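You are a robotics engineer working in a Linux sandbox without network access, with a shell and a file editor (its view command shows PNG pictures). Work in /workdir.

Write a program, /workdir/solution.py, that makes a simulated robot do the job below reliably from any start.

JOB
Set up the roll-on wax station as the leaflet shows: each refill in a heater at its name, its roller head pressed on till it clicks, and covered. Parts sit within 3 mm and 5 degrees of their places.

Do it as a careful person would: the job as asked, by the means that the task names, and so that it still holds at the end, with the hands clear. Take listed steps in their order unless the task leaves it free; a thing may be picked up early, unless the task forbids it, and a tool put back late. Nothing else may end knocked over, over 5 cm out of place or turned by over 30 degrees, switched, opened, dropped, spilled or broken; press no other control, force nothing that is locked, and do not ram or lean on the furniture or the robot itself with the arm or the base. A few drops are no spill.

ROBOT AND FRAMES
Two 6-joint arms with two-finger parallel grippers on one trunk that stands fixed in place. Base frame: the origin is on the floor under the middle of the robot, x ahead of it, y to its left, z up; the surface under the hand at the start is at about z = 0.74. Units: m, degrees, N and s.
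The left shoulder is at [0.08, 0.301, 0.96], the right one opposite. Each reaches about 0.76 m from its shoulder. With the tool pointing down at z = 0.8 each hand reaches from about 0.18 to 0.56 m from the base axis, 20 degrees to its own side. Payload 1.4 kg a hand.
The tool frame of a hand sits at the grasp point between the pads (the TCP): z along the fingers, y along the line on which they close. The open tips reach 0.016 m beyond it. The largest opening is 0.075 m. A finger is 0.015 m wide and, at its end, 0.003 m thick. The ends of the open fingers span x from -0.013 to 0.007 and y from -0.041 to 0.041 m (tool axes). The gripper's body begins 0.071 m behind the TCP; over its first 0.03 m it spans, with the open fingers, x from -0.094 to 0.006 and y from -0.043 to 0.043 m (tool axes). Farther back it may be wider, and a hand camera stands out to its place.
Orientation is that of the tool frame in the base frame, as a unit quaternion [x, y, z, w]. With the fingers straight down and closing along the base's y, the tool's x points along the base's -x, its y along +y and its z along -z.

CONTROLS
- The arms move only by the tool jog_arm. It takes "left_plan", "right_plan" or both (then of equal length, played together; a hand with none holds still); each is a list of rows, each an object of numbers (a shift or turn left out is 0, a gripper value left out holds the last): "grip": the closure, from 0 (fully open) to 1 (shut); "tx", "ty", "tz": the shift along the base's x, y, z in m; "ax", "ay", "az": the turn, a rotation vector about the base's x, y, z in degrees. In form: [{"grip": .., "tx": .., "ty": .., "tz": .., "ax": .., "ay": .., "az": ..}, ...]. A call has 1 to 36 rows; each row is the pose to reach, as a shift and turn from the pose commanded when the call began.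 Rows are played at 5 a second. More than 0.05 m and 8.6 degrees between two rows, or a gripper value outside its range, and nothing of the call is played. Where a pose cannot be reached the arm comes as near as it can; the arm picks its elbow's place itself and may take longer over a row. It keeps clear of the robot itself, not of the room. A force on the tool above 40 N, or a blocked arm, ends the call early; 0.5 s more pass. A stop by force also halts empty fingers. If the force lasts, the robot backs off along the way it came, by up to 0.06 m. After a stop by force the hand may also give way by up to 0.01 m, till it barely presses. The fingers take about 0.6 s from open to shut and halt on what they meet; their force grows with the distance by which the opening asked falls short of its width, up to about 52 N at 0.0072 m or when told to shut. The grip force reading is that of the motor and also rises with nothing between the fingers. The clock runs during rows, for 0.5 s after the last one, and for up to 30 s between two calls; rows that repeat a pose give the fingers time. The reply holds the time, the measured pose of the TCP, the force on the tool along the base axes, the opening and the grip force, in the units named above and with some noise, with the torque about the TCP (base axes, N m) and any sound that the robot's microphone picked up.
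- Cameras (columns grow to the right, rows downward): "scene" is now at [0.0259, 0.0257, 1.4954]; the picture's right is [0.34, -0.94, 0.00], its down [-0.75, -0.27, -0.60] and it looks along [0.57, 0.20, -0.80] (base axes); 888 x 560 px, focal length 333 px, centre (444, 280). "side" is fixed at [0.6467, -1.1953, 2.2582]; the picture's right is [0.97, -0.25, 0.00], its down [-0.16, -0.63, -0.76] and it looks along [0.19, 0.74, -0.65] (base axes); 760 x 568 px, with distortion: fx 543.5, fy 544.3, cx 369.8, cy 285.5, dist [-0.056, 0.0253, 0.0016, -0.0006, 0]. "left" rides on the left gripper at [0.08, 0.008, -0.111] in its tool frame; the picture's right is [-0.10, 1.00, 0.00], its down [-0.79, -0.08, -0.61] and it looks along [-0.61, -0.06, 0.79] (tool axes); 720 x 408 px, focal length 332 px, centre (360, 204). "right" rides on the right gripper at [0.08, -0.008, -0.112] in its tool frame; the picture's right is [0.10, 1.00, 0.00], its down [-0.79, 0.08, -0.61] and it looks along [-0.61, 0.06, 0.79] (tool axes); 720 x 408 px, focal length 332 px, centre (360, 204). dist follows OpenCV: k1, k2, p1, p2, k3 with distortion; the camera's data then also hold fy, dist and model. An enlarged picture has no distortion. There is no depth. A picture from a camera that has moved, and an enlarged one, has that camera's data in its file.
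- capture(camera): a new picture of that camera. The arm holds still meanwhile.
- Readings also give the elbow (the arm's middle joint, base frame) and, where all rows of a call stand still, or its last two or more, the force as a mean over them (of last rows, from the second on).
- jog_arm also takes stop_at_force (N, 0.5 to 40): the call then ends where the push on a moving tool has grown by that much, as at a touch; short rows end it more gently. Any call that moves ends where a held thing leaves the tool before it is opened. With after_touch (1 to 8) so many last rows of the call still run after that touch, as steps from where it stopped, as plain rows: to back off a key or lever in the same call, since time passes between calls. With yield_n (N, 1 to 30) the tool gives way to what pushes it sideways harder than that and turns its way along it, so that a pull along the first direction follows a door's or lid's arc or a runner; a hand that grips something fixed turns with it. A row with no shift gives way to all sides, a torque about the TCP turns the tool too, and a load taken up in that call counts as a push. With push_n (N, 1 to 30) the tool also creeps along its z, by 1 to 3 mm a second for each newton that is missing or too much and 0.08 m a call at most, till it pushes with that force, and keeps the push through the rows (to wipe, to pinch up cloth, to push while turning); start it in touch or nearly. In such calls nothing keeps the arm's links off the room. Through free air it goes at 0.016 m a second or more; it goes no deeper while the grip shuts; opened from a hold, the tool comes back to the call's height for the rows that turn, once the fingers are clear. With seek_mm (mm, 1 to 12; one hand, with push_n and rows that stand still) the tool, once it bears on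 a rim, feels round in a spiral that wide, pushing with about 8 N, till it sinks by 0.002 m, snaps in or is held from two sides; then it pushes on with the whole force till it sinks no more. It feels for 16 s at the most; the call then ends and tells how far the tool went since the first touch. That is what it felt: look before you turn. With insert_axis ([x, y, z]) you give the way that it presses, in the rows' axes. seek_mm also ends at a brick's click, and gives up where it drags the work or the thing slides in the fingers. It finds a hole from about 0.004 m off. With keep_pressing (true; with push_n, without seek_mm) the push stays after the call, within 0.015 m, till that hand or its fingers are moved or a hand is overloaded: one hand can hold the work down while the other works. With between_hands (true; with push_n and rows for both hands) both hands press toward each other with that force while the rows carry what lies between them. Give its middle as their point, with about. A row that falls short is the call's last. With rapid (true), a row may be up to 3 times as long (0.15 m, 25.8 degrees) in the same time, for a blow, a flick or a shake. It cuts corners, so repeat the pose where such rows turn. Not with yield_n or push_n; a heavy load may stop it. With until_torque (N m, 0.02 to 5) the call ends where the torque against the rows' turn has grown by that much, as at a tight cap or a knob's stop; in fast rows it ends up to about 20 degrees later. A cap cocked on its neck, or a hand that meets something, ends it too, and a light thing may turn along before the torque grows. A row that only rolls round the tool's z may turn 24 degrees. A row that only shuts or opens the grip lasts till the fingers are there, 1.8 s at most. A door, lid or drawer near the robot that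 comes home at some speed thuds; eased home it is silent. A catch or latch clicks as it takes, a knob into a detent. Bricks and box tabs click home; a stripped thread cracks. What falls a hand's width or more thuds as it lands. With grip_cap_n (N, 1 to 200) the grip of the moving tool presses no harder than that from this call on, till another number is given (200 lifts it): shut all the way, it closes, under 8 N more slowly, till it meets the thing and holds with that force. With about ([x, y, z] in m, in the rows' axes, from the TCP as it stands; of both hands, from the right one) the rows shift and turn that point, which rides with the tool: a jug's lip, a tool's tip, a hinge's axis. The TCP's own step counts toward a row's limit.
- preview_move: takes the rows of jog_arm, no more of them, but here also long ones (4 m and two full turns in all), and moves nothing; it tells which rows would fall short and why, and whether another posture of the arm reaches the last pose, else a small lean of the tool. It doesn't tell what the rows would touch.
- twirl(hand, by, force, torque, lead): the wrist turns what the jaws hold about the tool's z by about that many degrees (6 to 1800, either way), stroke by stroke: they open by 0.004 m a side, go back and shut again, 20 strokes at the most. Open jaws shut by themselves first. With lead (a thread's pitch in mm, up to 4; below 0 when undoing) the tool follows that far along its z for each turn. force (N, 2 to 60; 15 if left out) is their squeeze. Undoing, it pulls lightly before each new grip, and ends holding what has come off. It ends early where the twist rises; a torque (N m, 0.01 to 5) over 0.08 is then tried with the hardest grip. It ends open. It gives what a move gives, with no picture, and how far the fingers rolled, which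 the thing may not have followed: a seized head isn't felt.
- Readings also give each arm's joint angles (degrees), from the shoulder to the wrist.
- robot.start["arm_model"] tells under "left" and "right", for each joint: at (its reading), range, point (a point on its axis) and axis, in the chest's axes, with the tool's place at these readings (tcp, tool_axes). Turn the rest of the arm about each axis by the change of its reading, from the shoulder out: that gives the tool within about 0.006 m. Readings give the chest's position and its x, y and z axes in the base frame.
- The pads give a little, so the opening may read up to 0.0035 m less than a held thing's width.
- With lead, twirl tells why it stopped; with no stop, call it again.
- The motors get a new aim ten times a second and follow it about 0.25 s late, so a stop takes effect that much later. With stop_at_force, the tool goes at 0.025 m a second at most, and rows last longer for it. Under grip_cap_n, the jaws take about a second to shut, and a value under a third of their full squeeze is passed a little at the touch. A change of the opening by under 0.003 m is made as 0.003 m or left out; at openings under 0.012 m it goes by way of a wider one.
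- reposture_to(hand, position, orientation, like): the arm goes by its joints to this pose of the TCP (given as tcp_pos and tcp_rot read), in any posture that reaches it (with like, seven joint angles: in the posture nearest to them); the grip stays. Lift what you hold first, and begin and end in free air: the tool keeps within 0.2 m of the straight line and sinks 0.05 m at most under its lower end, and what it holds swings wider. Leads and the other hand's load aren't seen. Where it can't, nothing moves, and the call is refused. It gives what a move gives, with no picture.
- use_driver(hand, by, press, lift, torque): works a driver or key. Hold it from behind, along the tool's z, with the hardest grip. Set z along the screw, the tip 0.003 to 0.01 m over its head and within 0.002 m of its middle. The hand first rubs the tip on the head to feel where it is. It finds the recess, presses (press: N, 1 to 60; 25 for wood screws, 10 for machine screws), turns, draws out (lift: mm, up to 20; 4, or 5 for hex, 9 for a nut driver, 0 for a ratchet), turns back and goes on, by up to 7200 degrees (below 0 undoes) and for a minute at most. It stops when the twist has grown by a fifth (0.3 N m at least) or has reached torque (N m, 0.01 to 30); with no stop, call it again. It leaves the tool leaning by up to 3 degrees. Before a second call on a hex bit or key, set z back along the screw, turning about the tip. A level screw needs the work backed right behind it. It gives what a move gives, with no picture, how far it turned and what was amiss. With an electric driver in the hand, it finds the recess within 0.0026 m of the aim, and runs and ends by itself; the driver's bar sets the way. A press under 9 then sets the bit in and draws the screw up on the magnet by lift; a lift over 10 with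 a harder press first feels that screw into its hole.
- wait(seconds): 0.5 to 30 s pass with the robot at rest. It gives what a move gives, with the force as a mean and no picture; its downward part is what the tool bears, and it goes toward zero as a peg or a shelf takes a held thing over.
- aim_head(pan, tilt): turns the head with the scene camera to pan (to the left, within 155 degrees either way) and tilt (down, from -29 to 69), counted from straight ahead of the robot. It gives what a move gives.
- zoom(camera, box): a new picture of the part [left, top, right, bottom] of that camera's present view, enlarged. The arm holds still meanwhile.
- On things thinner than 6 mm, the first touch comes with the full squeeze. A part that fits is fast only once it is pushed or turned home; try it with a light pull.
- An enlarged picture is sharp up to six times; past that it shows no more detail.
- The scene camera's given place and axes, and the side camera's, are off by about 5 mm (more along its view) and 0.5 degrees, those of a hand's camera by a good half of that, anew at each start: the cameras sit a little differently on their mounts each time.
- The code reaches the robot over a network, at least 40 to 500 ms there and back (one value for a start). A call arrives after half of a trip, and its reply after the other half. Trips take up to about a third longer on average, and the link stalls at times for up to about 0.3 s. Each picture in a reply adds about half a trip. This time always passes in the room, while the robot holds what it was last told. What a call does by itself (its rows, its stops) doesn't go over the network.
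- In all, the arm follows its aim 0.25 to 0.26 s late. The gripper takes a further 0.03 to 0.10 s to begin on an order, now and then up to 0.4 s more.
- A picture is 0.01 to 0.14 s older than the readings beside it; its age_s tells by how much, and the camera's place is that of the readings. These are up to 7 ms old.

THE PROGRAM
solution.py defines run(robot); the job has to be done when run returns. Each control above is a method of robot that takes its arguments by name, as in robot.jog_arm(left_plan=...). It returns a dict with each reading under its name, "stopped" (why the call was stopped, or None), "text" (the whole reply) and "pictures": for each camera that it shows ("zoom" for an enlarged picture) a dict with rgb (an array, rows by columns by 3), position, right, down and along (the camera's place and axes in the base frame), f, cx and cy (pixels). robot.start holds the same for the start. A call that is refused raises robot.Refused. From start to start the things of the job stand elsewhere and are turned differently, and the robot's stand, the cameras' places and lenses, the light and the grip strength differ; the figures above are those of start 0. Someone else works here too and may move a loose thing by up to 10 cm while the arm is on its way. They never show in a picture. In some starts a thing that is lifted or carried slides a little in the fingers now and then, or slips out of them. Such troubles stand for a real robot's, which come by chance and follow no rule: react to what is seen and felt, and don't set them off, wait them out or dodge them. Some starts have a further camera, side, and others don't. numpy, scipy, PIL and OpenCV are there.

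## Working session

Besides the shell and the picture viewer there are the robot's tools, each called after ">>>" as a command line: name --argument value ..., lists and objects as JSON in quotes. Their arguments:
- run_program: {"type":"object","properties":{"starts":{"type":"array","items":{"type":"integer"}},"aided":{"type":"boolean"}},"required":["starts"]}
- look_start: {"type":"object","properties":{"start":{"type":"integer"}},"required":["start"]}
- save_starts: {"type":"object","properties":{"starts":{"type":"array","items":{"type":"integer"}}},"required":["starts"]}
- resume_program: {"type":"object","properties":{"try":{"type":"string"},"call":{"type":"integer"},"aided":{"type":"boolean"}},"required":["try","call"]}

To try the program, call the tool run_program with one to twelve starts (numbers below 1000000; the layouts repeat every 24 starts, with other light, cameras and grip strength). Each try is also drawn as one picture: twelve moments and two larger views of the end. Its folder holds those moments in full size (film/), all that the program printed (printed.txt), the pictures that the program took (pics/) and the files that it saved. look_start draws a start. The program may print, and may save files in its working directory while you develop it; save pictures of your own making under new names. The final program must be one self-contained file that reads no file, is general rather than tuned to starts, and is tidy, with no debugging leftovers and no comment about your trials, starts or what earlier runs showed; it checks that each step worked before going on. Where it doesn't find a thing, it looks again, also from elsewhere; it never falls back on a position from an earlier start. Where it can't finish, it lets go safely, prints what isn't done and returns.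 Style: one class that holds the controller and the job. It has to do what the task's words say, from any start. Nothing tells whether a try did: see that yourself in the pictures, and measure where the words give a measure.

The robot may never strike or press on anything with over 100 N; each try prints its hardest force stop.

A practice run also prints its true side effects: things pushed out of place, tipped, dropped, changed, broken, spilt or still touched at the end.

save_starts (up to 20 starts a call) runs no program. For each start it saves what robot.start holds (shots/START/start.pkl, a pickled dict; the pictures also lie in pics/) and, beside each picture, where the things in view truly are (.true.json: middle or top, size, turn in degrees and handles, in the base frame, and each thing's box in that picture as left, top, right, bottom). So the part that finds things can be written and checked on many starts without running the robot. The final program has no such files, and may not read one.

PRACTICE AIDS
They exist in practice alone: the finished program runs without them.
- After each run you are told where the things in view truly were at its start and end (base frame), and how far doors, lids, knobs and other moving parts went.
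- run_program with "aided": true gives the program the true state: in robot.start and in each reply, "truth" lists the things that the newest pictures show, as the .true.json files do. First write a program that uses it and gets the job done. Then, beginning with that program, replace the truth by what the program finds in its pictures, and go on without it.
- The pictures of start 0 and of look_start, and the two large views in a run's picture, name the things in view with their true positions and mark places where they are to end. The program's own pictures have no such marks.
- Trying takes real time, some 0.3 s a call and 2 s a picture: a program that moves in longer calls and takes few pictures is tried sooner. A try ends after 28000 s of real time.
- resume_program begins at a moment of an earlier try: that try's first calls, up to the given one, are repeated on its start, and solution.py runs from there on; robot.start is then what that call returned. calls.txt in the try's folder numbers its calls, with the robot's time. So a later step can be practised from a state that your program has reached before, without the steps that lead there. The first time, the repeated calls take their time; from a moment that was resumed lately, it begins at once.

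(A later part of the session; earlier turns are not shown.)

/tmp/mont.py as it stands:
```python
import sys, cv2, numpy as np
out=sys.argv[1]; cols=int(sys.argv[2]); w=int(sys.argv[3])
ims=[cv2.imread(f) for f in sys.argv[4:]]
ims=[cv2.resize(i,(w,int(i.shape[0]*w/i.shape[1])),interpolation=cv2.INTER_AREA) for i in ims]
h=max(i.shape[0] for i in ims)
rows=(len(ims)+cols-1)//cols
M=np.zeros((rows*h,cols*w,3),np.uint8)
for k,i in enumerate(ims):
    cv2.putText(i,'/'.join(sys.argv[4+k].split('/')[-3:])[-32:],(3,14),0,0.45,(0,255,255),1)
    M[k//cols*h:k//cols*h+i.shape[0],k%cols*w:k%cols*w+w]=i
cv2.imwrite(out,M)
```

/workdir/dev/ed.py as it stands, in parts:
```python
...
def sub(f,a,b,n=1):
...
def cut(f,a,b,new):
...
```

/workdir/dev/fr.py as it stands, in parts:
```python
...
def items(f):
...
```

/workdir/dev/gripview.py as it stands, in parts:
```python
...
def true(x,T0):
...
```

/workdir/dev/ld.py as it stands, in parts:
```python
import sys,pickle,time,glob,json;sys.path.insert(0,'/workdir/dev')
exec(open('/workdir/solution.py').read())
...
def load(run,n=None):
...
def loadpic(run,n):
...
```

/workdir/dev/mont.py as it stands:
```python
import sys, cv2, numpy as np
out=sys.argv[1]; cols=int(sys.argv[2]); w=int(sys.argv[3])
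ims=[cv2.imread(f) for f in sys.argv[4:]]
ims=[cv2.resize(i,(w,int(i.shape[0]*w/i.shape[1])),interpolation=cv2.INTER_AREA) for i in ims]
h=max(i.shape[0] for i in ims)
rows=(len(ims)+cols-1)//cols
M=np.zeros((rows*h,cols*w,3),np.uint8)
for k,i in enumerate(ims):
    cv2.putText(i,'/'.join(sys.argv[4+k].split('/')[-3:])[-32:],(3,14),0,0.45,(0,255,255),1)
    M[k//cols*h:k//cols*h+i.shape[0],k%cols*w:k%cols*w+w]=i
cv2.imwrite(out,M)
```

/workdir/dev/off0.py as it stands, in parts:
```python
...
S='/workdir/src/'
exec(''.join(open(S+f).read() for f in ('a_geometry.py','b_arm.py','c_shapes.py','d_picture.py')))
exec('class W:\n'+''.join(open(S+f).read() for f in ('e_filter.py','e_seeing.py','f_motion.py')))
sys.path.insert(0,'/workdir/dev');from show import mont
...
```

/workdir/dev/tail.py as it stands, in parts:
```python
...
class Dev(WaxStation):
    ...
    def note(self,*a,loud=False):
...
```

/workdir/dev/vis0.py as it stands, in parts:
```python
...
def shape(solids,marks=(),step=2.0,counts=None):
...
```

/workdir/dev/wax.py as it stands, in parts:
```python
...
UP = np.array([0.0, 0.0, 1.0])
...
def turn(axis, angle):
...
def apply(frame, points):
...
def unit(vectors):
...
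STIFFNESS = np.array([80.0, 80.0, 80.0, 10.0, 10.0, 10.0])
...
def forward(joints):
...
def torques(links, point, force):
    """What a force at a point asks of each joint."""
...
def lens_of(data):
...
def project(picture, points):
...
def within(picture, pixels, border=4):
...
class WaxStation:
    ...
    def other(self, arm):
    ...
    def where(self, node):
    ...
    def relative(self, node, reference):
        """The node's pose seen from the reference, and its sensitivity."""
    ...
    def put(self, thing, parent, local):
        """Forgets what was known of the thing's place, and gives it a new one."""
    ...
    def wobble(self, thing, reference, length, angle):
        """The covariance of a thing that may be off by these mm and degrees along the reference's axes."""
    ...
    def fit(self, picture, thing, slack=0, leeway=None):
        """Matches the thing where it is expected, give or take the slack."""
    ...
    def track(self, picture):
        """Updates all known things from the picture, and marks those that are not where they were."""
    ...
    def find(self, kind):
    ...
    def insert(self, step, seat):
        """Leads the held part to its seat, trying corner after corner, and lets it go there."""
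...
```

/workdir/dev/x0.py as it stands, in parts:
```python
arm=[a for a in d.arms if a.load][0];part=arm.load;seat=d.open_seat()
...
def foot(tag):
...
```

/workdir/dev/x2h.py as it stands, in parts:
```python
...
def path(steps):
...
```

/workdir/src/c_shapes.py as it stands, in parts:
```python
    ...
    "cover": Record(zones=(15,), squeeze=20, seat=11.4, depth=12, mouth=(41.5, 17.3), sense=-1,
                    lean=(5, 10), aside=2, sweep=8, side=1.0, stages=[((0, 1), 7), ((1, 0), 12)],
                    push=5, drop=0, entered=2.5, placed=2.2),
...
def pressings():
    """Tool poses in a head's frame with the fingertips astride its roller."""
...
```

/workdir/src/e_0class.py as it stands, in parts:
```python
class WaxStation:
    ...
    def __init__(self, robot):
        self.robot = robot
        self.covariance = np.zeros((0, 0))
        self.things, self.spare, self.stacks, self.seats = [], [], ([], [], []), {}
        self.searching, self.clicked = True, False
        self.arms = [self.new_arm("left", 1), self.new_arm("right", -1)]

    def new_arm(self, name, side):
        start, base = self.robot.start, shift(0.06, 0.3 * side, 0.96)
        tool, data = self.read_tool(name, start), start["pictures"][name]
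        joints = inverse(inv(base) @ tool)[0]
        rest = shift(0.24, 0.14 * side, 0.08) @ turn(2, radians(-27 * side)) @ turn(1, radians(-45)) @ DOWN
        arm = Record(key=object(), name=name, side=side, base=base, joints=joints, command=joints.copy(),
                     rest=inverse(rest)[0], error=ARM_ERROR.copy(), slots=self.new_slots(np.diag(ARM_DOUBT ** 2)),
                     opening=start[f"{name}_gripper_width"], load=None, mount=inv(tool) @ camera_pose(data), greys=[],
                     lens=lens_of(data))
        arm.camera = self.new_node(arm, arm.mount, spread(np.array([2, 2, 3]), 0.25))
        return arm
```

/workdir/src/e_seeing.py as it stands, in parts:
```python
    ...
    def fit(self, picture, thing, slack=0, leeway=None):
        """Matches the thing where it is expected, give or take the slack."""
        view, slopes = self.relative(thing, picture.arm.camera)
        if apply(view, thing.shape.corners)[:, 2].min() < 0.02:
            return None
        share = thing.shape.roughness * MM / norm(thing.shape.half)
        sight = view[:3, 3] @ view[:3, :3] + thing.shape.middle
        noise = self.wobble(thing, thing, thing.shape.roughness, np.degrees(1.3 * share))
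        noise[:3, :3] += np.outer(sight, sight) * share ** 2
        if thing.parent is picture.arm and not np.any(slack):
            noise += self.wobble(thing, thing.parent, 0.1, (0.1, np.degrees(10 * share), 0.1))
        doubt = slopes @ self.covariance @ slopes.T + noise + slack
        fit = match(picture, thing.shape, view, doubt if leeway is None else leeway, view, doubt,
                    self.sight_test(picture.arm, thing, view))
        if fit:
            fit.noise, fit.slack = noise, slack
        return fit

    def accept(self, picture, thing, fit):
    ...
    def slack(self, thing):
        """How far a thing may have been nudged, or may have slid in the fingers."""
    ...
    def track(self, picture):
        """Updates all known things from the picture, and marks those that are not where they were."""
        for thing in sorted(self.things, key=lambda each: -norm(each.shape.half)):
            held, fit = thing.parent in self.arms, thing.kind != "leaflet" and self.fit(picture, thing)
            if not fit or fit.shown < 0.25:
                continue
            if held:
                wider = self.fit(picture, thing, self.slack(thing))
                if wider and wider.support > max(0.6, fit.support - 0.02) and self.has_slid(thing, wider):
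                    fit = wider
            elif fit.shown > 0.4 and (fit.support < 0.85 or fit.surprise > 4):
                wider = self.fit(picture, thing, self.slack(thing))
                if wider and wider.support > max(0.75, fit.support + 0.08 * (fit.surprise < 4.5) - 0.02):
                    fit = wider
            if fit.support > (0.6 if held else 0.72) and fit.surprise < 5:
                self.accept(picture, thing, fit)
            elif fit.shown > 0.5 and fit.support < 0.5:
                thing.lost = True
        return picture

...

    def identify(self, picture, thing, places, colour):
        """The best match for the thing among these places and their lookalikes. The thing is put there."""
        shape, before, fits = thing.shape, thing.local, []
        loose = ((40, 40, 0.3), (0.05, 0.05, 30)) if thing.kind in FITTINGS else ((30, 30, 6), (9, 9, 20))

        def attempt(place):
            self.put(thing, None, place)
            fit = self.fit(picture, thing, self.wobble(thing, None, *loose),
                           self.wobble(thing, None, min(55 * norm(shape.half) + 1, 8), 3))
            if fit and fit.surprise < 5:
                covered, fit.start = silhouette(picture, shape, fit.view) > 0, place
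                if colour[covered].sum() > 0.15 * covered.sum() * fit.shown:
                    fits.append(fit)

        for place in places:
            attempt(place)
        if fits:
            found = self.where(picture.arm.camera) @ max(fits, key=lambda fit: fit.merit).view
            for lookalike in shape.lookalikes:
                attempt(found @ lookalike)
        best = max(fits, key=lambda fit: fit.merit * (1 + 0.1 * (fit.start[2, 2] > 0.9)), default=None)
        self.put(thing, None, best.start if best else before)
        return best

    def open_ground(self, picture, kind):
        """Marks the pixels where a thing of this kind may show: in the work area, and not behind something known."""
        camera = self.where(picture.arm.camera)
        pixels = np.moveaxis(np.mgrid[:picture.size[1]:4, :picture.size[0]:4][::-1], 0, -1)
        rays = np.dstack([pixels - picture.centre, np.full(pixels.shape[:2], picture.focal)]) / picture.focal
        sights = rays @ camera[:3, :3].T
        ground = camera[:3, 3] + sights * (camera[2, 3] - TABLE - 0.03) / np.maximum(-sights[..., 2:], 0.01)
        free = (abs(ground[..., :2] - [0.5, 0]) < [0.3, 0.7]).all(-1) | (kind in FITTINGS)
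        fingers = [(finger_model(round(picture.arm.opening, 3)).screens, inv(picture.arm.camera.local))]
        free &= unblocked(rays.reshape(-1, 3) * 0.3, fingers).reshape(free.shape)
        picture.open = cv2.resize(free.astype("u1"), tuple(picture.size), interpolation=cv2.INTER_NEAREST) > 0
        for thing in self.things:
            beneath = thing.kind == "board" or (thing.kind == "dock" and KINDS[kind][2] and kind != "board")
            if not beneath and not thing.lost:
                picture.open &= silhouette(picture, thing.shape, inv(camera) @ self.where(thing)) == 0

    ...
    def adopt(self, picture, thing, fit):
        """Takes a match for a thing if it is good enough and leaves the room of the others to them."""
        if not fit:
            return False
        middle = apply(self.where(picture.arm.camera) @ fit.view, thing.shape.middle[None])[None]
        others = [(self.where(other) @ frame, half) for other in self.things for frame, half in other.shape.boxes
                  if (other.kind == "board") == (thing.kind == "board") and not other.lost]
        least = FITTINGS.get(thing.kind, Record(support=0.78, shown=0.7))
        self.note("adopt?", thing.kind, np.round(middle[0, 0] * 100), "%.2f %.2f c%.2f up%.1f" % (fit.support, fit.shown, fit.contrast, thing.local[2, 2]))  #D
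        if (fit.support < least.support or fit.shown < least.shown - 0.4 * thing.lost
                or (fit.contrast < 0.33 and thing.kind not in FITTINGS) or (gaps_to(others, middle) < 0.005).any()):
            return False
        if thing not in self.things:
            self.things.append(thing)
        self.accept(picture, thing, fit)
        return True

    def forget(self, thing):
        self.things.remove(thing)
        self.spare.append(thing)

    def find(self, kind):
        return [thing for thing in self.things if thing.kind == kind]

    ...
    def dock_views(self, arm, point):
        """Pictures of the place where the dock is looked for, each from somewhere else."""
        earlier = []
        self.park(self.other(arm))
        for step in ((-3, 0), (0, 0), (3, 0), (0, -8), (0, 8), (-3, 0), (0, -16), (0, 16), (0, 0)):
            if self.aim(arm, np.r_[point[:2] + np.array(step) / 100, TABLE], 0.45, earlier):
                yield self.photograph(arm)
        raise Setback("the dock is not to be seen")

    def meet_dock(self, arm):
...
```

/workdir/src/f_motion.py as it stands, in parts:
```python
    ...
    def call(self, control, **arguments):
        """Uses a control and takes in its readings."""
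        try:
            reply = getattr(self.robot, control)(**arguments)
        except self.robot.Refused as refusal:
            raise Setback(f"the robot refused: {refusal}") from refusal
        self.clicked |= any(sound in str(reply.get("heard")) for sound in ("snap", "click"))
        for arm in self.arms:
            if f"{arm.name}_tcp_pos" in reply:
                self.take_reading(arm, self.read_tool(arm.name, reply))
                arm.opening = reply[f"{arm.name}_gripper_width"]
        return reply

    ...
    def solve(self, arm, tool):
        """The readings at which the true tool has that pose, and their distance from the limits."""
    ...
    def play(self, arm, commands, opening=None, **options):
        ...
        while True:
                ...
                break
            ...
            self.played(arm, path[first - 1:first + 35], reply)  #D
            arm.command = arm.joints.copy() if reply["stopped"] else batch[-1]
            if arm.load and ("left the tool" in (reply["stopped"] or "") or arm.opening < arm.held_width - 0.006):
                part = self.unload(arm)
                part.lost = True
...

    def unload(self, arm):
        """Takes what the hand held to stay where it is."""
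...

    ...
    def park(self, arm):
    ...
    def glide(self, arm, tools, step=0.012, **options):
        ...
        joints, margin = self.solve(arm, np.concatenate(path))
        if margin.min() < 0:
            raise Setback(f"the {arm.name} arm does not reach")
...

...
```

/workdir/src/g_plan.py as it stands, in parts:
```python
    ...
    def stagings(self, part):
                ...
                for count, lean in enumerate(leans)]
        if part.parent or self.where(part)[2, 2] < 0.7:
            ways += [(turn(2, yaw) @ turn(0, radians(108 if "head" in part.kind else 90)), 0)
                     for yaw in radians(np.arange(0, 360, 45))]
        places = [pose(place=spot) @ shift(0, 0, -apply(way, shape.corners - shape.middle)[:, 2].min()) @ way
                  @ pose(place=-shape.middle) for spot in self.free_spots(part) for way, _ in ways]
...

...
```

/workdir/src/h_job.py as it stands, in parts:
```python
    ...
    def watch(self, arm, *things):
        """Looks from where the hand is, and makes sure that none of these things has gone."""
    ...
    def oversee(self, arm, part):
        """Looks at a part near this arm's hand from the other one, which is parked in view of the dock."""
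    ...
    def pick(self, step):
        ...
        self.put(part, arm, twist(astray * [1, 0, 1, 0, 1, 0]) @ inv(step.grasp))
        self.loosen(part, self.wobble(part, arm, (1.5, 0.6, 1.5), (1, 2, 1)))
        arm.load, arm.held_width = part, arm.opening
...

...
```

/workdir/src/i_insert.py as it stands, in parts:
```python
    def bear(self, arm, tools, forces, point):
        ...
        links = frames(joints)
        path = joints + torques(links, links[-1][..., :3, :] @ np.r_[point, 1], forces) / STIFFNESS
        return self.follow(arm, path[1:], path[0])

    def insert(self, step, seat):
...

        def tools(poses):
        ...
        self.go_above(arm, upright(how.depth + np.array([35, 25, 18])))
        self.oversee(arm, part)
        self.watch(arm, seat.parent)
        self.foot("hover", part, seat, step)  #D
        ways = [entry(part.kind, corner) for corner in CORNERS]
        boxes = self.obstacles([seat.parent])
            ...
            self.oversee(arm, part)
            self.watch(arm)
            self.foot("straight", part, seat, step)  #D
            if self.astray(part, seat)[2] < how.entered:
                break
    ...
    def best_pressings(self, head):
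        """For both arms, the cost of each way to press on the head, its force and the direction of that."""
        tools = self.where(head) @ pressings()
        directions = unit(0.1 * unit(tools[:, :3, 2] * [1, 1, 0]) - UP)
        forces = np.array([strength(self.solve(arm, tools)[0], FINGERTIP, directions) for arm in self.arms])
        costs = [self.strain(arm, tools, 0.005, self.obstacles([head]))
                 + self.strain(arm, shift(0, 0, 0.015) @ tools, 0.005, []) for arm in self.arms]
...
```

```bash
cd /workdir && L(){ grep -v "      pic" runs/$1/log.txt | grep -v "adopt?" | cut -c1-150; }; L 023_start2 | awk -F'[[ ]' '$2>=366 && $2<=405' | grep -v "hover\|blind"; L 023_start2 | awk -F'[[ ]' '$2>=458 && $2<=500' | grep "press\|ready\|sits\|push 2[48]\|push 4"; python3 - <<'EOF'
import glob,json
seen={}
for f in sorted(glob.glob('/workdir/shots/*/pics/*.true.json')):
    s=int(f.split('/')[3]);J=json.load(open(f))
    J=J if isinstance(J,list) else J.get('things',J)
    for t in J:
        if 'cover' in t['name']: seen[(s%24,tuple(t.get('centre',t.get('middle'))))]=t.get('tilt')
print([(k[0],k[1][2],v) for k,v in seen.items() if v and abs(v)>2], len(seen))
EOF
python3 dev/mont.py /tmp/m.jpg 3 480 $(ls runs/023_start1/ov/028[3-9].jpg | tail -4 | head -3) $(ls runs/023_start2/ov/033[1-9].jpg | head -4 | tail -3);  awk '/^\[264 /,/^\[292 /' runs/023_start1/log.txt | tail -9| cut -c1-200; awk '/^\[313 /,/^\[342 /' runs/023_start2/log.txt | tail -9 | cut -c1-200
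```

```text
[368 707s]    sits? [ 0.1 -0.2  3.6] [ 1.1 -1.7] T[0.451, 0.046, 0.896] y42 t2
[368 707s] pressing left 0.1 28.0 5.0 5.0
[372 715s]    ready [-1.1  0.6 -6.9]
[374 719s]    push 4 [ 0.4  4.5 -0.9] [ 0.1  2.3  1.1  0.3 -1.1 -0.2] T[0.455, 0.043, 0.896] y42 t2
[375 721s]    push 8 [0.6 5.2 0.2] [ 0.   3.1  2.2 -0.  -1.9 -0.3] T[0.454, 0.043, 0.895] y42 t9
[376 722s]    push 12 [ 1.5 12.5  0.1] [ 0.   4.5  2.3  1.9 -2.6 -0.2] T[0.459, 0.038, 0.896] y42 t12
[377 724s]    push 16 [ 0.7 14.1 -0.5] [ 0.2  5.4  3.3  1.7 -3.6 -0.3] T[0.46, 0.037, 0.896] y42 t13
[378 726s]    push 20 [ 2.9 15.  -0.9] [ 0.1  6.7  3.7  2.1 -4.4 -0.2] T[0.461, 0.036, 0.895] y42 t14
[379 728s]    push 24 [ 3.5 16.  -0.4] [ 0.   7.8  4.3  2.2 -5.2 -0.3] T[0.462, 0.035, 0.895] y42 t15
[380 730s]    push 28 [ 2.9 14.8  3.7] [ 0.   8.6  4.6  2.2 -6.1 -0.3] T[0.463, 0.035, 0.895] y42 t15
[381 731s]    push 0 [1.9 4.  0.6] [ 0.2 -1.  -0.5  1.4  0.2  0.6] T[0.453, 0.045, 0.895] y42 t9
[383 733s]    sits? [-1.   2.5  2. ] [0.7 9.7] T[0.454, 0.045, 0.895] y42 t9
[386 738s]    sits? [-0.8  2.4  1.9] [0.1 9.5] T[0.454, 0.045, 0.895] y42 t9
[389 743s]    sits? [-0.8  2.5  1.9] [0.  9.4] T[0.454, 0.045, 0.895] y42 t9
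[392 748s]    sits? [-0.8  2.5  1.9] [-0.1  9.4] T[0.454, 0.045, 0.895] y42 t9
[392 748s]    sits? [-0.8  2.5  1.9] [-0.1  9.4] T[0.454, 0.045, 0.895] y42 t9
[392 748s] pressing left 0.1 28.0 20.6 -20.0
[396 759s]    ready [-0.4 -1.4 -8. ]
[398 763s]    push 4 [-0.8 -2.3 -1.4] [0.1 2.6 0.9 0.1 1.3 0.1] T[0.456, 0.044, 0.895] y42 t10
[399 765s]    push 8 [-0.8 -3.4 -1.6] [ 0.2  3.8  1.5  0.3  2.2 -0.2] T[0.456, 0.043, 0.895] y42 t11
[400 767s]    push 12 [-0.4 -6.3 -1.7] [ 0.3  4.8  2.5  0.7  3.4 -0.4] T[0.458, 0.041, 0.895] y42 t11
[401 769s]    push 16 [-0.4 -9.3 -1.9] [ 0.5  5.9  3.3  1.4  4.4 -0.6] T[0.46, 0.039, 0.895] y42 t12
[402 770s]    push 20 [ -0.4 -10.4  -2.1] [ 0.4  7.1  3.9  1.5  5.6 -0.7] T[0.461, 0.038, 0.895] y42 t12
[403 772s] TEXT ['heard: snap'] {'heard': 'snap'}
[403 772s]    push 24 [  0.  -10.8  -0.9] [ 0.5  8.1  4.4  1.7  6.6 -0.8] T[0.462, 0.037, 0.894] y42 t10
[404 774s]    push 0 [ 1.1 -1.5 -1.4] [-0.1 -1.2  0.3 -0.2  0.3  0.1] T[0.454, 0.043, 0.894] y42 t6
[405 776s] plan wide head [ 37. -35.  76.] up -0.3 right stage [ 46. -26.  75.] cost 2.4 w49 tilt pick -32 put 47
[458 882s]    sits? [-0.4  0.3  4. ] [-1.4  2.1] T[0.389, -0.012, 0.897] y-138 t1
[458 882s] pressing left 0.0 28.0 5.0 5.0
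[463 894s]    ready [-0.1 -0.6 -6.6]
[465 898s]    push 4 [-0.6  1.6 -1.5] [ 0.   2.5  1.  -0.5 -1.2 -0.4] T[0.391, -0.014, 0.896] y-138 t4
[470 907s]    push 24 [ 3.2 15.3 -1.3] [ 0.1  7.7  4.1  0.7 -6.  -0.4] T[0.399, -0.023, 0.895] y-138 t15
[471 908s]    push 28 [ 3.1 13.9  3.6] [ 0.1  8.3  4.5  0.3 -7.  -0.4] T[0.399, -0.023, 0.895] y-138 t16
[478 923s]    sits? [-1.3 -1.2  3.3] [-0.3 -9.1] T[0.39, -0.012, 0.895] y-138 t9
[481 928s]    sits? [-0.5 -0.8  2.7] [ -0.1 -10.2] T[0.39, -0.012, 0.895] y-138 t9
[484 935s]    sits? [-0.2 -0.9  2.4] [-0.1 -9.7] T[0.39, -0.012, 0.895] y-138 t9
[484 935s]    sits? [-0.2 -0.9  2.4] [-0.1 -9.7] T[0.39, -0.012, 0.895] y-138 t9
[484 935s] pressing right 0.1 28.0 14.1 -10.0
[488 945s]    ready [-0.4 -0.5 -6.7]
[490 949s]    push 4 [ 0.7  0.2 -0.9] [ 0.1  2.   1.7 -1.4 -0.5 -0.1] T[0.39, -0.012, 0.895] y-138 t9
[(1, 0.757, 12), (10, 0.757, 12), (10, 0.757, 12), (11, 0.757, 14), (5, 0.757, 12), (7, 0.758, 15), (7, 0.757, 12), (9, 0.758, 16)] 37
      pic 277 right: dock 0.72/0.34/7.9; +narr 0.79/0.86/0.9; narr 0.85/0.87/0.3
      pic 284 right: +boar 0.94/0.42/0.8; dock 0.90/0.45/10.6; +dock 0.89/0.50/2.0; +rose 0.94/0.50/3.5; +aloe 0.89/0.50/1.7; +slee 0.93/0.58/3.1; +slee 0.90/0.56/1.4; +medi 0.90/0.33/1.1
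[285 568s] adopt? narrow head [ 43. -20.  75.] 0.88 1.00 c0.50 up1.0
      pic 285 right: +narr 0.88/1.00/0.8
[285 568s] plan narrow head [ 43. -20.  74.] up 1.0 right FINAL cost 1.8 w25 tilt pick 46 put 45
[287 578s] SETBACK the narrow head is not where it was
      pic 287 right: +dock 0.80/0.44/2.9; dock 0.82/0.43/2.9; +hone 0.88/0.33/3.7; +rose 0.93/0.43/3.2; +slee 0.93/0.77/2.6; +slee 0.96/0.59/3.9; narr 0.09/0.96/4.0; narr 0.20/1.00/3.1; +cove 0.81/0.4
      pic 291 right: +boar 0.92/0.53/1.4; +medi 0.93/0.35/0.6
[292 587s] adopt? narrow head [ 48. -17.  75.] 0.81 0.75 c0.33 up1.0
      pic 332 left: +boar 0.91/0.44/0.9; +boar 0.96/0.61/2.8; +dock 0.88/0.32/1.1; +hone 0.91/0.34/0.9; +slee 0.82/0.46/0.5; slee 0.82/0.46/0.8; +wide 0.92/1.00/0.9; +cove 0.97/1.00/1.7; +cove 0.96/1.
[333 644s] adopt? medium head [37. 17. 76.] 0.88 1.00 c0.46 up1.0
      pic 333 left: +medi 0.88/1.00/0.5
[333 644s] plan medium head [37. 17. 74.] up 1.0 left FINAL cost 0.6 w25 tilt pick 14 put 15
      pic 335 left: +boar 0.87/0.31/2.0; +boar 0.89/0.36/1.0; +dock 0.82/0.29/4.8; wide 0.71/0.54/1.2; +wide 0.91/0.66/1.6; +medi 0.88/1.00/0.6; +cove 0.92/1.00/2.6
[337 652s] SETBACK the medium head is not where it was
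      pic 337 left: +boar 0.84/0.36/1.9; +wide 0.96/0.50/0.9; medi 0.05/1.00/2.3; medi 0.05/0.88/4.2; +cove 0.93/1.00/2.1
      pic 341 left: +boar 0.94/0.31/1.3; +dock 0.89/0.35/2.1; +rose 0.91/0.54/1.2; +slee 0.84/0.66/0.6; slee 0.84/0.57/1.1; +slee 0.81/0.61/0.5; slee 0.82/0.60/1.0; +narr 0.84/1.00/3.9; narr 0.84/1.00
[342 660s] adopt? medium head [32. 13. 76.] 0.89 1.00 c0.40 up1.0
```

View /tmp/m.jpg

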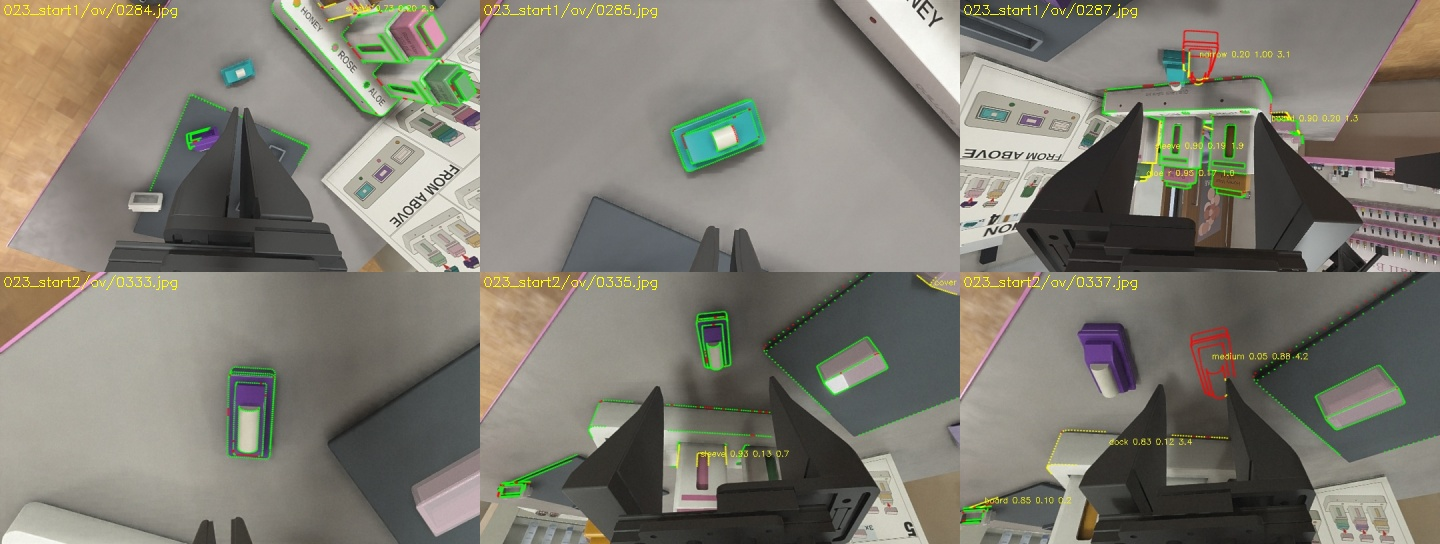

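```bash
cd /workdir && cat >> dev/ld.py <<'EOF'
kind_of=_kind
def fitlog(run):
    F=[];f=open(f'/workdir/runs/{run}/fits.pkl','rb')
    while True:
        try:F.append(pickle.load(f))
        except EOFError:return F
EOF
cat > dev/final.py <<'EOF'
import sys;sys.path.insert(0,'/workdir/dev')
from ld import *
for run in sys.argv[1:]:
    T={}
    for r in fitlog(run)[-12:]:
        for t in r['truth']:
            if t['centre'][2]>.79: T[(kind_of(t['name']),round(t['centre'][0]/.04),round(t['centre'][1]/.04))]=t
    print(run,' '.join('%s:%.0f/%.0f'%(k[0][:3],t['centre'][2]*1000,t['tilt']) for k,t in sorted(T.items(),key=lambda e:str(e[0])) if k[0] not in (None,'leaflet')))
EOF
OMP_NUM_THREADS=1 python3 dev/final.py 023_start{0,1,2,3,5}
cat > /tmp/t6.py <<'EOF'
import sys;sys.path.insert(0,'/workdir/dev')
from ld import *
for run in sys.argv[1:]:
  for r in fitlog(run):
    if not any(k=='cover' and not held and norm(v[:3,3])<.24 and sh>.8 for k,v,_,s,sh,held in r['fits']) or r['load']: continue
    d,p=loadpic(run,r['n']);d.track(p)
    for t in d.find('cover'):
        dist=norm(d.relative(t,p.arm.camera)[0][:3,3])
        if t.parent or dist>.24 or t not in p.seen: continue
        base=t.local.copy();o=[]
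        for L in [np.eye(4)]+t.shape.lookalikes:
            d.put(t,None,base@L);f=d.fit(p,t,d.wobble(t,None,(3,3,1),(1,1,3)))
            o.append('%.2f/%.0f'%(f.support,f.merit) if f else '-')
        t.local=base
        T=min([x for x in r['truth'] if 'cover' in x['name']],key=lambda x:norm(base[:3,3]-x['centre']))
        print(run[-1],r['n'],'d%.2f up%.1f true%.0f'%(dist,base[2,2],T['tilt']),*o)
EOF
OMP_NUM_THREADS=1 python3 /tmp/t6.py 023_start{0,2,3,5} | awk 'NR%2==0' | head -50
```

```text
023_start0 alo:825/0 cov:902/0 cov:903/2 cov:902/0 cov:903/2 hon:825/0 hon:826/1 med:893/0 nar:894/2 ros:825/0 sle:804/0 sle:804/0 sle:804/0 wid:893/0 wid:893/2
023_start1 alo:825/0 hon:825/0 hon:825/0 med:893/0 nar:893/0 ros:825/0 sle:804/0 sle:804/0 sle:804/0 sle:804/0 wid:801/109 wid:897/3 wid:932/2 wid:913/11
023_start2 alo:825/0 cov:902/1 cov:902/1 cov:903/1 hon:825/0 med:893/1 nar:894/1 ros:825/0 sle:804/0 sle:804/0 sle:804/0 wid:893/1
023_start3 alo:825/0 cov:798/91 cov:808/1 cov:919/3 hon:825/0 med:893/0 nar:893/2 ros:825/0 sle:804/0 sle:804/0 sle:804/0 wid:893/0 wid:894/4
023_start5 alo:825/0 cov:809/1 cov:807/93 cov:805/0 cov:945/0 hon:825/0 med:894/1 nar:893/1 ros:825/0 sle:804/0 sle:804/0 sle:804/0 wid:893/0
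0 70 d0.22 up1.0 true0 0.87/42 0.62/19 0.62/16 0.78/33
0 129 d0.22 up1.0 true0 0.92/58 0.84/46 0.72/40 0.81/60
0 605 d0.20 up1.0 true0 0.93/50 0.93/44 0.65/22 0.93/44
0 613 d0.15 up1.0 true0 0.95/52 0.96/46 0.68/28 0.96/46
0 636 d0.23 up1.0 true0 0.96/47 0.95/45 0.76/41 0.95/45
0 638 d0.18 up1.0 true0 0.95/35 0.89/31 0.67/21 0.89/31
0 640 d0.16 up1.0 true0 0.94/34 0.89/31 0.64/17 0.89/31
0 664 d0.17 up1.0 true0 0.94/51 0.91/41 0.70/33 0.91/41
2 71 d0.18 up1.0 true0 0.91/44 0.75/38 0.65/21 0.81/32
2 502 d0.21 up1.0 true0 0.90/51 0.83/62 0.67/28 0.90/51
2 506 d0.16 up1.0 true0 0.89/50 0.71/38 0.71/37 0.81/38
2 528 d0.21 up1.0 true0 0.96/24 0.88/22 0.65/11 0.95/23
2 530 d0.17 up1.0 true0 0.88/31 0.85/39 0.67/21 0.89/31
2 536 d0.15 up1.0 true0 0.94/39 0.84/47 0.80/40 0.92/38
2 559 d0.17 up1.0 true0 0.89/45 0.87/37 0.65/22 0.87/37
2 592 d0.22 up1.0 true0 0.96/59 0.89/75 0.75/46 0.93/55
2 598 d0.16 up1.0 true0 0.93/55 0.81/58 0.80/56 0.87/47
3 44 d0.17 up1.0 true0 0.91/57 0.70/38 0.75/47 0.82/43
3 462 d0.16 up1.0 true0 0.87/46 0.65/25 0.70/34 0.81/38
5 103 d0.24 up1.0 true12 0.87/47 0.76/47 0.74/42 0.87/47
5 473 d0.20 up1.0 true12 0.94/23 0.91/18 0.64/9 0.91/18
5 475 d0.17 up1.0 true0 0.95/58 0.87/47 0.78/50 0.81/57
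5 479 d0.15 up1.0 true0 0.96/59 0.87/47 0.74/43 0.83/61
5 495 d0.20 up1.0 true0 0.83/38 0.86/36 0.58/10 0.86/36
5 499 d0.15 up1.0 true0 0.88/44 0.90/40 0.74/41 0.90/40
5 521 d0.16 up1.0 true0 0.92/49 0.94/44 0.68/30 0.94/44
5 544 d0.15 up1.0 true12 0.87/47 0.80/36 0.83/53 0.70/30
5 566 d0.19 up-0.0 true0 0.89/75 0.74/44 0.91/53 0.96/59
5 570 d0.13 up0.0 true0 0.89/73 0.72/39 0.89/50 0.95/58
```

```bash
cd /workdir && cat > /tmp/t7.py <<'EOF'
import sys;sys.path.insert(0,'/workdir/dev')
from ld import *
tiles=[]
for run,n in (('023_start0',613),('023_start0',640),('023_start2',530),('023_start2',598),('023_start5',479),('023_start5',570),('023_start5',563),('023_start5',564),('023_start3',491),('023_start3',492),('023_start5',581),('023_start5',582),('023_start2',553),('023_start2',554),('023_start0',674),('023_start3',462),('023_start5',560),('023_start5',562)):
    try: d,p=loadpic(run,n)
    except Exception as e: continue
    cam=d.where(p.arm.camera);T=[x for x in d.extra['truth'] if 'cover' in x['name']]
    if not T: continue
    V=[apply(inv(cam),np.array([x['centre']]))[0] for x in T];k=int(np.argmin([norm(v) if within(p,project(p,v)) else 9 for v in V]));c=project(p,V[k]);r=int(p.focal*.05/V[k][2])
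    im=cv2.getRectSubPix(p.data['rgb'],(2*r,2*r),tuple(map(float,c)));im=cv2.resize(im,(300,300),interpolation=cv2.INTER_CUBIC)
    cv2.putText(im,'%s:%d t%.0f'%(run[-1],n,T[k]['tilt']),(3,14),0,.5,(255,255,0));tiles.append(im)
tiles+=[tiles[0]*0]*(-len(tiles)%5)
cv2.imwrite('/tmp/m.jpg',np.vstack([np.hstack(tiles[i:i+5]) for i in range(0,len(tiles),5)])[...,::-1])
EOF
OMP_NUM_THREADS=1 python3 /tmp/t7.py
```

```text
(no output)
```

View /tmp/m.jpg

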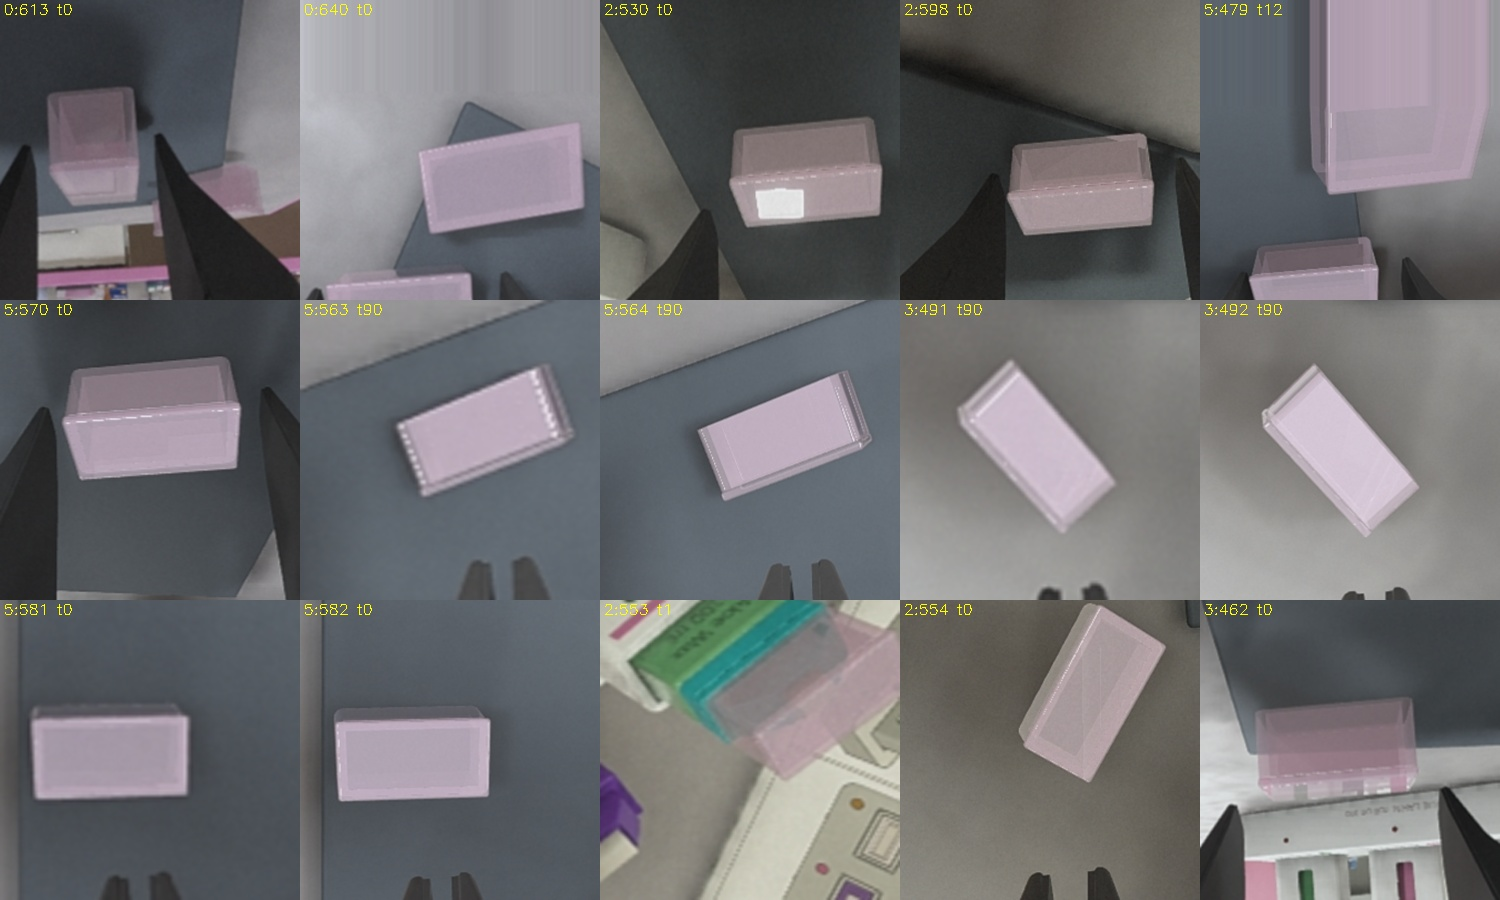

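```bash
cd /workdir && python3 - <<'EOF'
exec(open('/workdir/dev/ed.py').read())
# A: slides
cut('e_seeing.py','''            held, fit = thing.parent in self.arms, thing.kind != "leaflet" and self.fit(picture, thing)''','''    def identify(''','''            fit = thing.kind != "leaflet" and self.fit(picture, thing)
            if not fit or (fit.shown < 0.25 and (fit.support < 0.88 or fit.surprise > 3 or not thing.parent)):
                continue
            if fit.shown > 0.3 and (fit.support < 0.88 or fit.surprise > 4):
                wider = self.fit(picture, thing, self.slack(thing))
                least = 0.82 if thing.parent is picture.arm else 0.72
                if wider and wider.support > max(least, fit.support + (0.06 if fit.surprise < 4.5 else -0.02)):
                    fit = wider
            if fit.support > 0.72 and fit.surprise < 5:
                self.accept(picture, thing, fit)
            elif fit.shown > 0.5 and fit.support < 0.5:
                thing.lost = True
        return picture

''')
sub('e_seeing.py','''noise += self.wobble(thing, thing.parent, 0.1, (0.1, np.degrees(10 * share), 0.1))''','''noise += self.wobble(thing, thing.parent, 0.1, (0.1, 4, 0.1))''')
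sub('h_job.py','''self.wobble(part, arm, (1.5, 0.6, 1.5), (1, 2, 1))''','''self.wobble(part, arm, (1.5, 0.6, 1.5), (1, 1.2, 1))''')
sub('i_insert.py','''        self.oversee(arm, part)
        self.watch(arm, seat.parent)
        self.foot("hover"''','''        self.watch(arm, seat.parent)
        self.oversee(arm, part)
        self.foot("hover"''')
sub('i_insert.py','''            self.oversee(arm, part)
            self.watch(arm, seat.parent)
''','''            self.watch(arm, seat.parent)
            self.oversee(arm, part)
''')
sub('i_insert.py','''            self.oversee(arm, part)
            self.watch(arm)
''','''            self.watch(arm)
            self.oversee(arm, part)
''')
# cover's roll
cut('e_seeing.py','''        for place in places:
            attempt(place)''','''    def open_ground''','''        for place in places:
            attempt(place)
        best = max(fits, key=lambda fit: fit.merit, default=None)
        if best and shape.lookalikes:
            del fits[:]
            for lookalike in shape.lookalikes:
                attempt(self.where(picture.arm.camera) @ best.view @ lookalike)
            best = max(fits + [best], key=lambda fit: fit.support + 0.1 * fit.start[:3, 2] @ self.cover_axis)
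        self.put(thing, None, best.start if best else before)
        return best

''')
sub('e_seeing.py','''        if thing not in self.things:
            self.things.append(thing)
''','''        if thing not in self.things:
            self.things.append(thing)
        if thing.kind == "cover":
            self.cover_axis = UP
''')
sub('e_seeing.py','''        self.things.remove(thing)
        self.spare.append(thing)
''','''        self.things.remove(thing)
        self.spare.append(thing)
        if thing.kind == "cover":
            self.cover_axis = thing.local[:3, 2]
''')
sub('e_0class.py','self.searching, self.clicked = True, False','self.searching, self.clicked, self.cover_axis = True, False, UP')
# B: known command after stops
sub('f_motion.py','''                arm.opening = reply[f"{arm.name}_gripper_width"]
''','''                arm.opening, arm.angles = reply[f"{arm.name}_gripper_width"], reply[f"{arm.name}_joint angles"]
''')
sub('f_motion.py','''            arm.command = arm.joints.copy() if reply["stopped"] else batch[-1]
''','''            arm.command = arm.joints.copy() if reply["stopped"] else batch[-1]
            arm.adrift |= bool(reply["stopped"])
''')
sub('f_motion.py','''    def unload(self, arm):''','''    def anchor(self, arm):
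        """Sends an arm that was stopped to where it is, so that its commanded pose is known again."""
        if arm.adrift:
            joints, tool = arm.joints, arm.base @ forward(arm.joints)
            reply = self.call("reposture_to", hand=arm.name, position=tool[:3, 3].tolist(), like=list(arm.angles),
                              orientation=Rotation.from_matrix(tool[:3, :3]).as_quat().tolist())
            self.note("anchored", np.degrees(arm.joints - joints), reply["text"][:60])  #D
            arm.adrift = bool(reply["stopped"])
            arm.command = (arm.joints if arm.adrift else joints).copy()

    def unload(self, arm):''')
sub('e_0class.py','''lens=lens_of(data))''','''lens=lens_of(data), adrift=False, angles=start[f"{name}_joint angles"])''')
sub('h_job.py','''        self.park(self.other(arm))
        joints, margin = self.solve(arm, np.array(tools))''','''        self.park(self.other(arm))
        if arm.adrift:
            self.park(arm)
            with suppress(Setback):
                self.anchor(arm)
        joints, margin = self.solve(arm, np.array(tools))''')
# C: lying stagings for all
cut('g_plan.py','''        if part.parent or self.where(part)[2, 2] < 0.7:''','''        places = [pose''','''        ways += [(turn(2, yaw) @ turn(0, radians(108 if "head" in part.kind else 90)), 0)
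                 for yaw in radians(np.arange(0, 360, 45))]
''')
# D
sub('f_motion.py','if margin.min() < 0:','if margin.min() < radians(-4):')
# press direction, link flex
sub('i_insert.py','''        tools = self.where(head) @ pressings()
        directions = unit(0.1 * unit(tools[:, :3, 2] * [1, 1, 0]) - UP)
''','''        tools = self.where(head) @ pressings()
        directions = unit(np.outer(np.clip(0.2 * pressings()[:, 0, 2], -0.1, 0.1), self.where(head)[:3, 0])
                          - self.where(head)[:3, 2])
''')
sub('i_insert.py','''        path = joints + torques(links, links[-1][..., :3, :] @ np.r_[point, 1], forces) / STIFFNESS
''','''        give = 1 / STIFFNESS + arm.error[6:12]
        path = joints + give * torques(links, links[-1][..., :3, :] @ np.r_[point, 1], forces)
''')
sub('c_shapes.py','lean=(5, 10), aside=2, sweep=8','lean=(9, 10), aside=3, sweep=8')
EOF
sed -n '/def set_down/,$p' src/h_job.py; cat dev/x0.py | head -40; cat dev/xl.sh
```

```text
    def set_down(self, step):
        arm, part = step.arm, step.part
        place = step.place @ step.flip
        self.go_above(arm, [shift(0, 0, far) @ place @ inv(part.local) for far in (0.05, 0.035)])
        self.watch(arm)
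        tool = shift(0, 0, -MM) @ place @ inv(part.local)
        self.glide(arm, [shift(0, 0, 0.012) @ tool])
        self.glide(arm, [tool], step=0.005)
        self.settle(arm, tool, (9, 9, 3), tries=1)
        self.let_go(arm)
        self.forget(part)
        self.search([part.kind], place[:3, 3])

arm=[a for a in d.arms if a.load][0];part=arm.load;seat=d.open_seat()
flip=turn(2,np.pi*((inv(d.where(seat.parent))@d.where(part))[0,0]<0));step=Record(arm=arm,flip=flip)
def tool(h,x=0,y=0): return d.where(seat.parent)@seat.local@shift(x*MM,y*MM,h*MM)@flip@inv(part.local)
def foot(tag):
    d.foot(tag,part,seat,step);d.note('        refill',d.truth_of(seat.parent))
def shot(name):
    p=d.photograph(arm,part);cv2.imwrite(name+'.png',p.data['rgb'][...,::-1]);d.track(p)
#!/bin/bash
grep -v "      pic" /workdir/runs/$1/log.txt | cut -c1-220 | awk '/  refill T/{printf " R %s\n",$0; next}{printf "%s",$0}' | sed 's/\[[0-9]* [0-9]*s\] */ /g'
```

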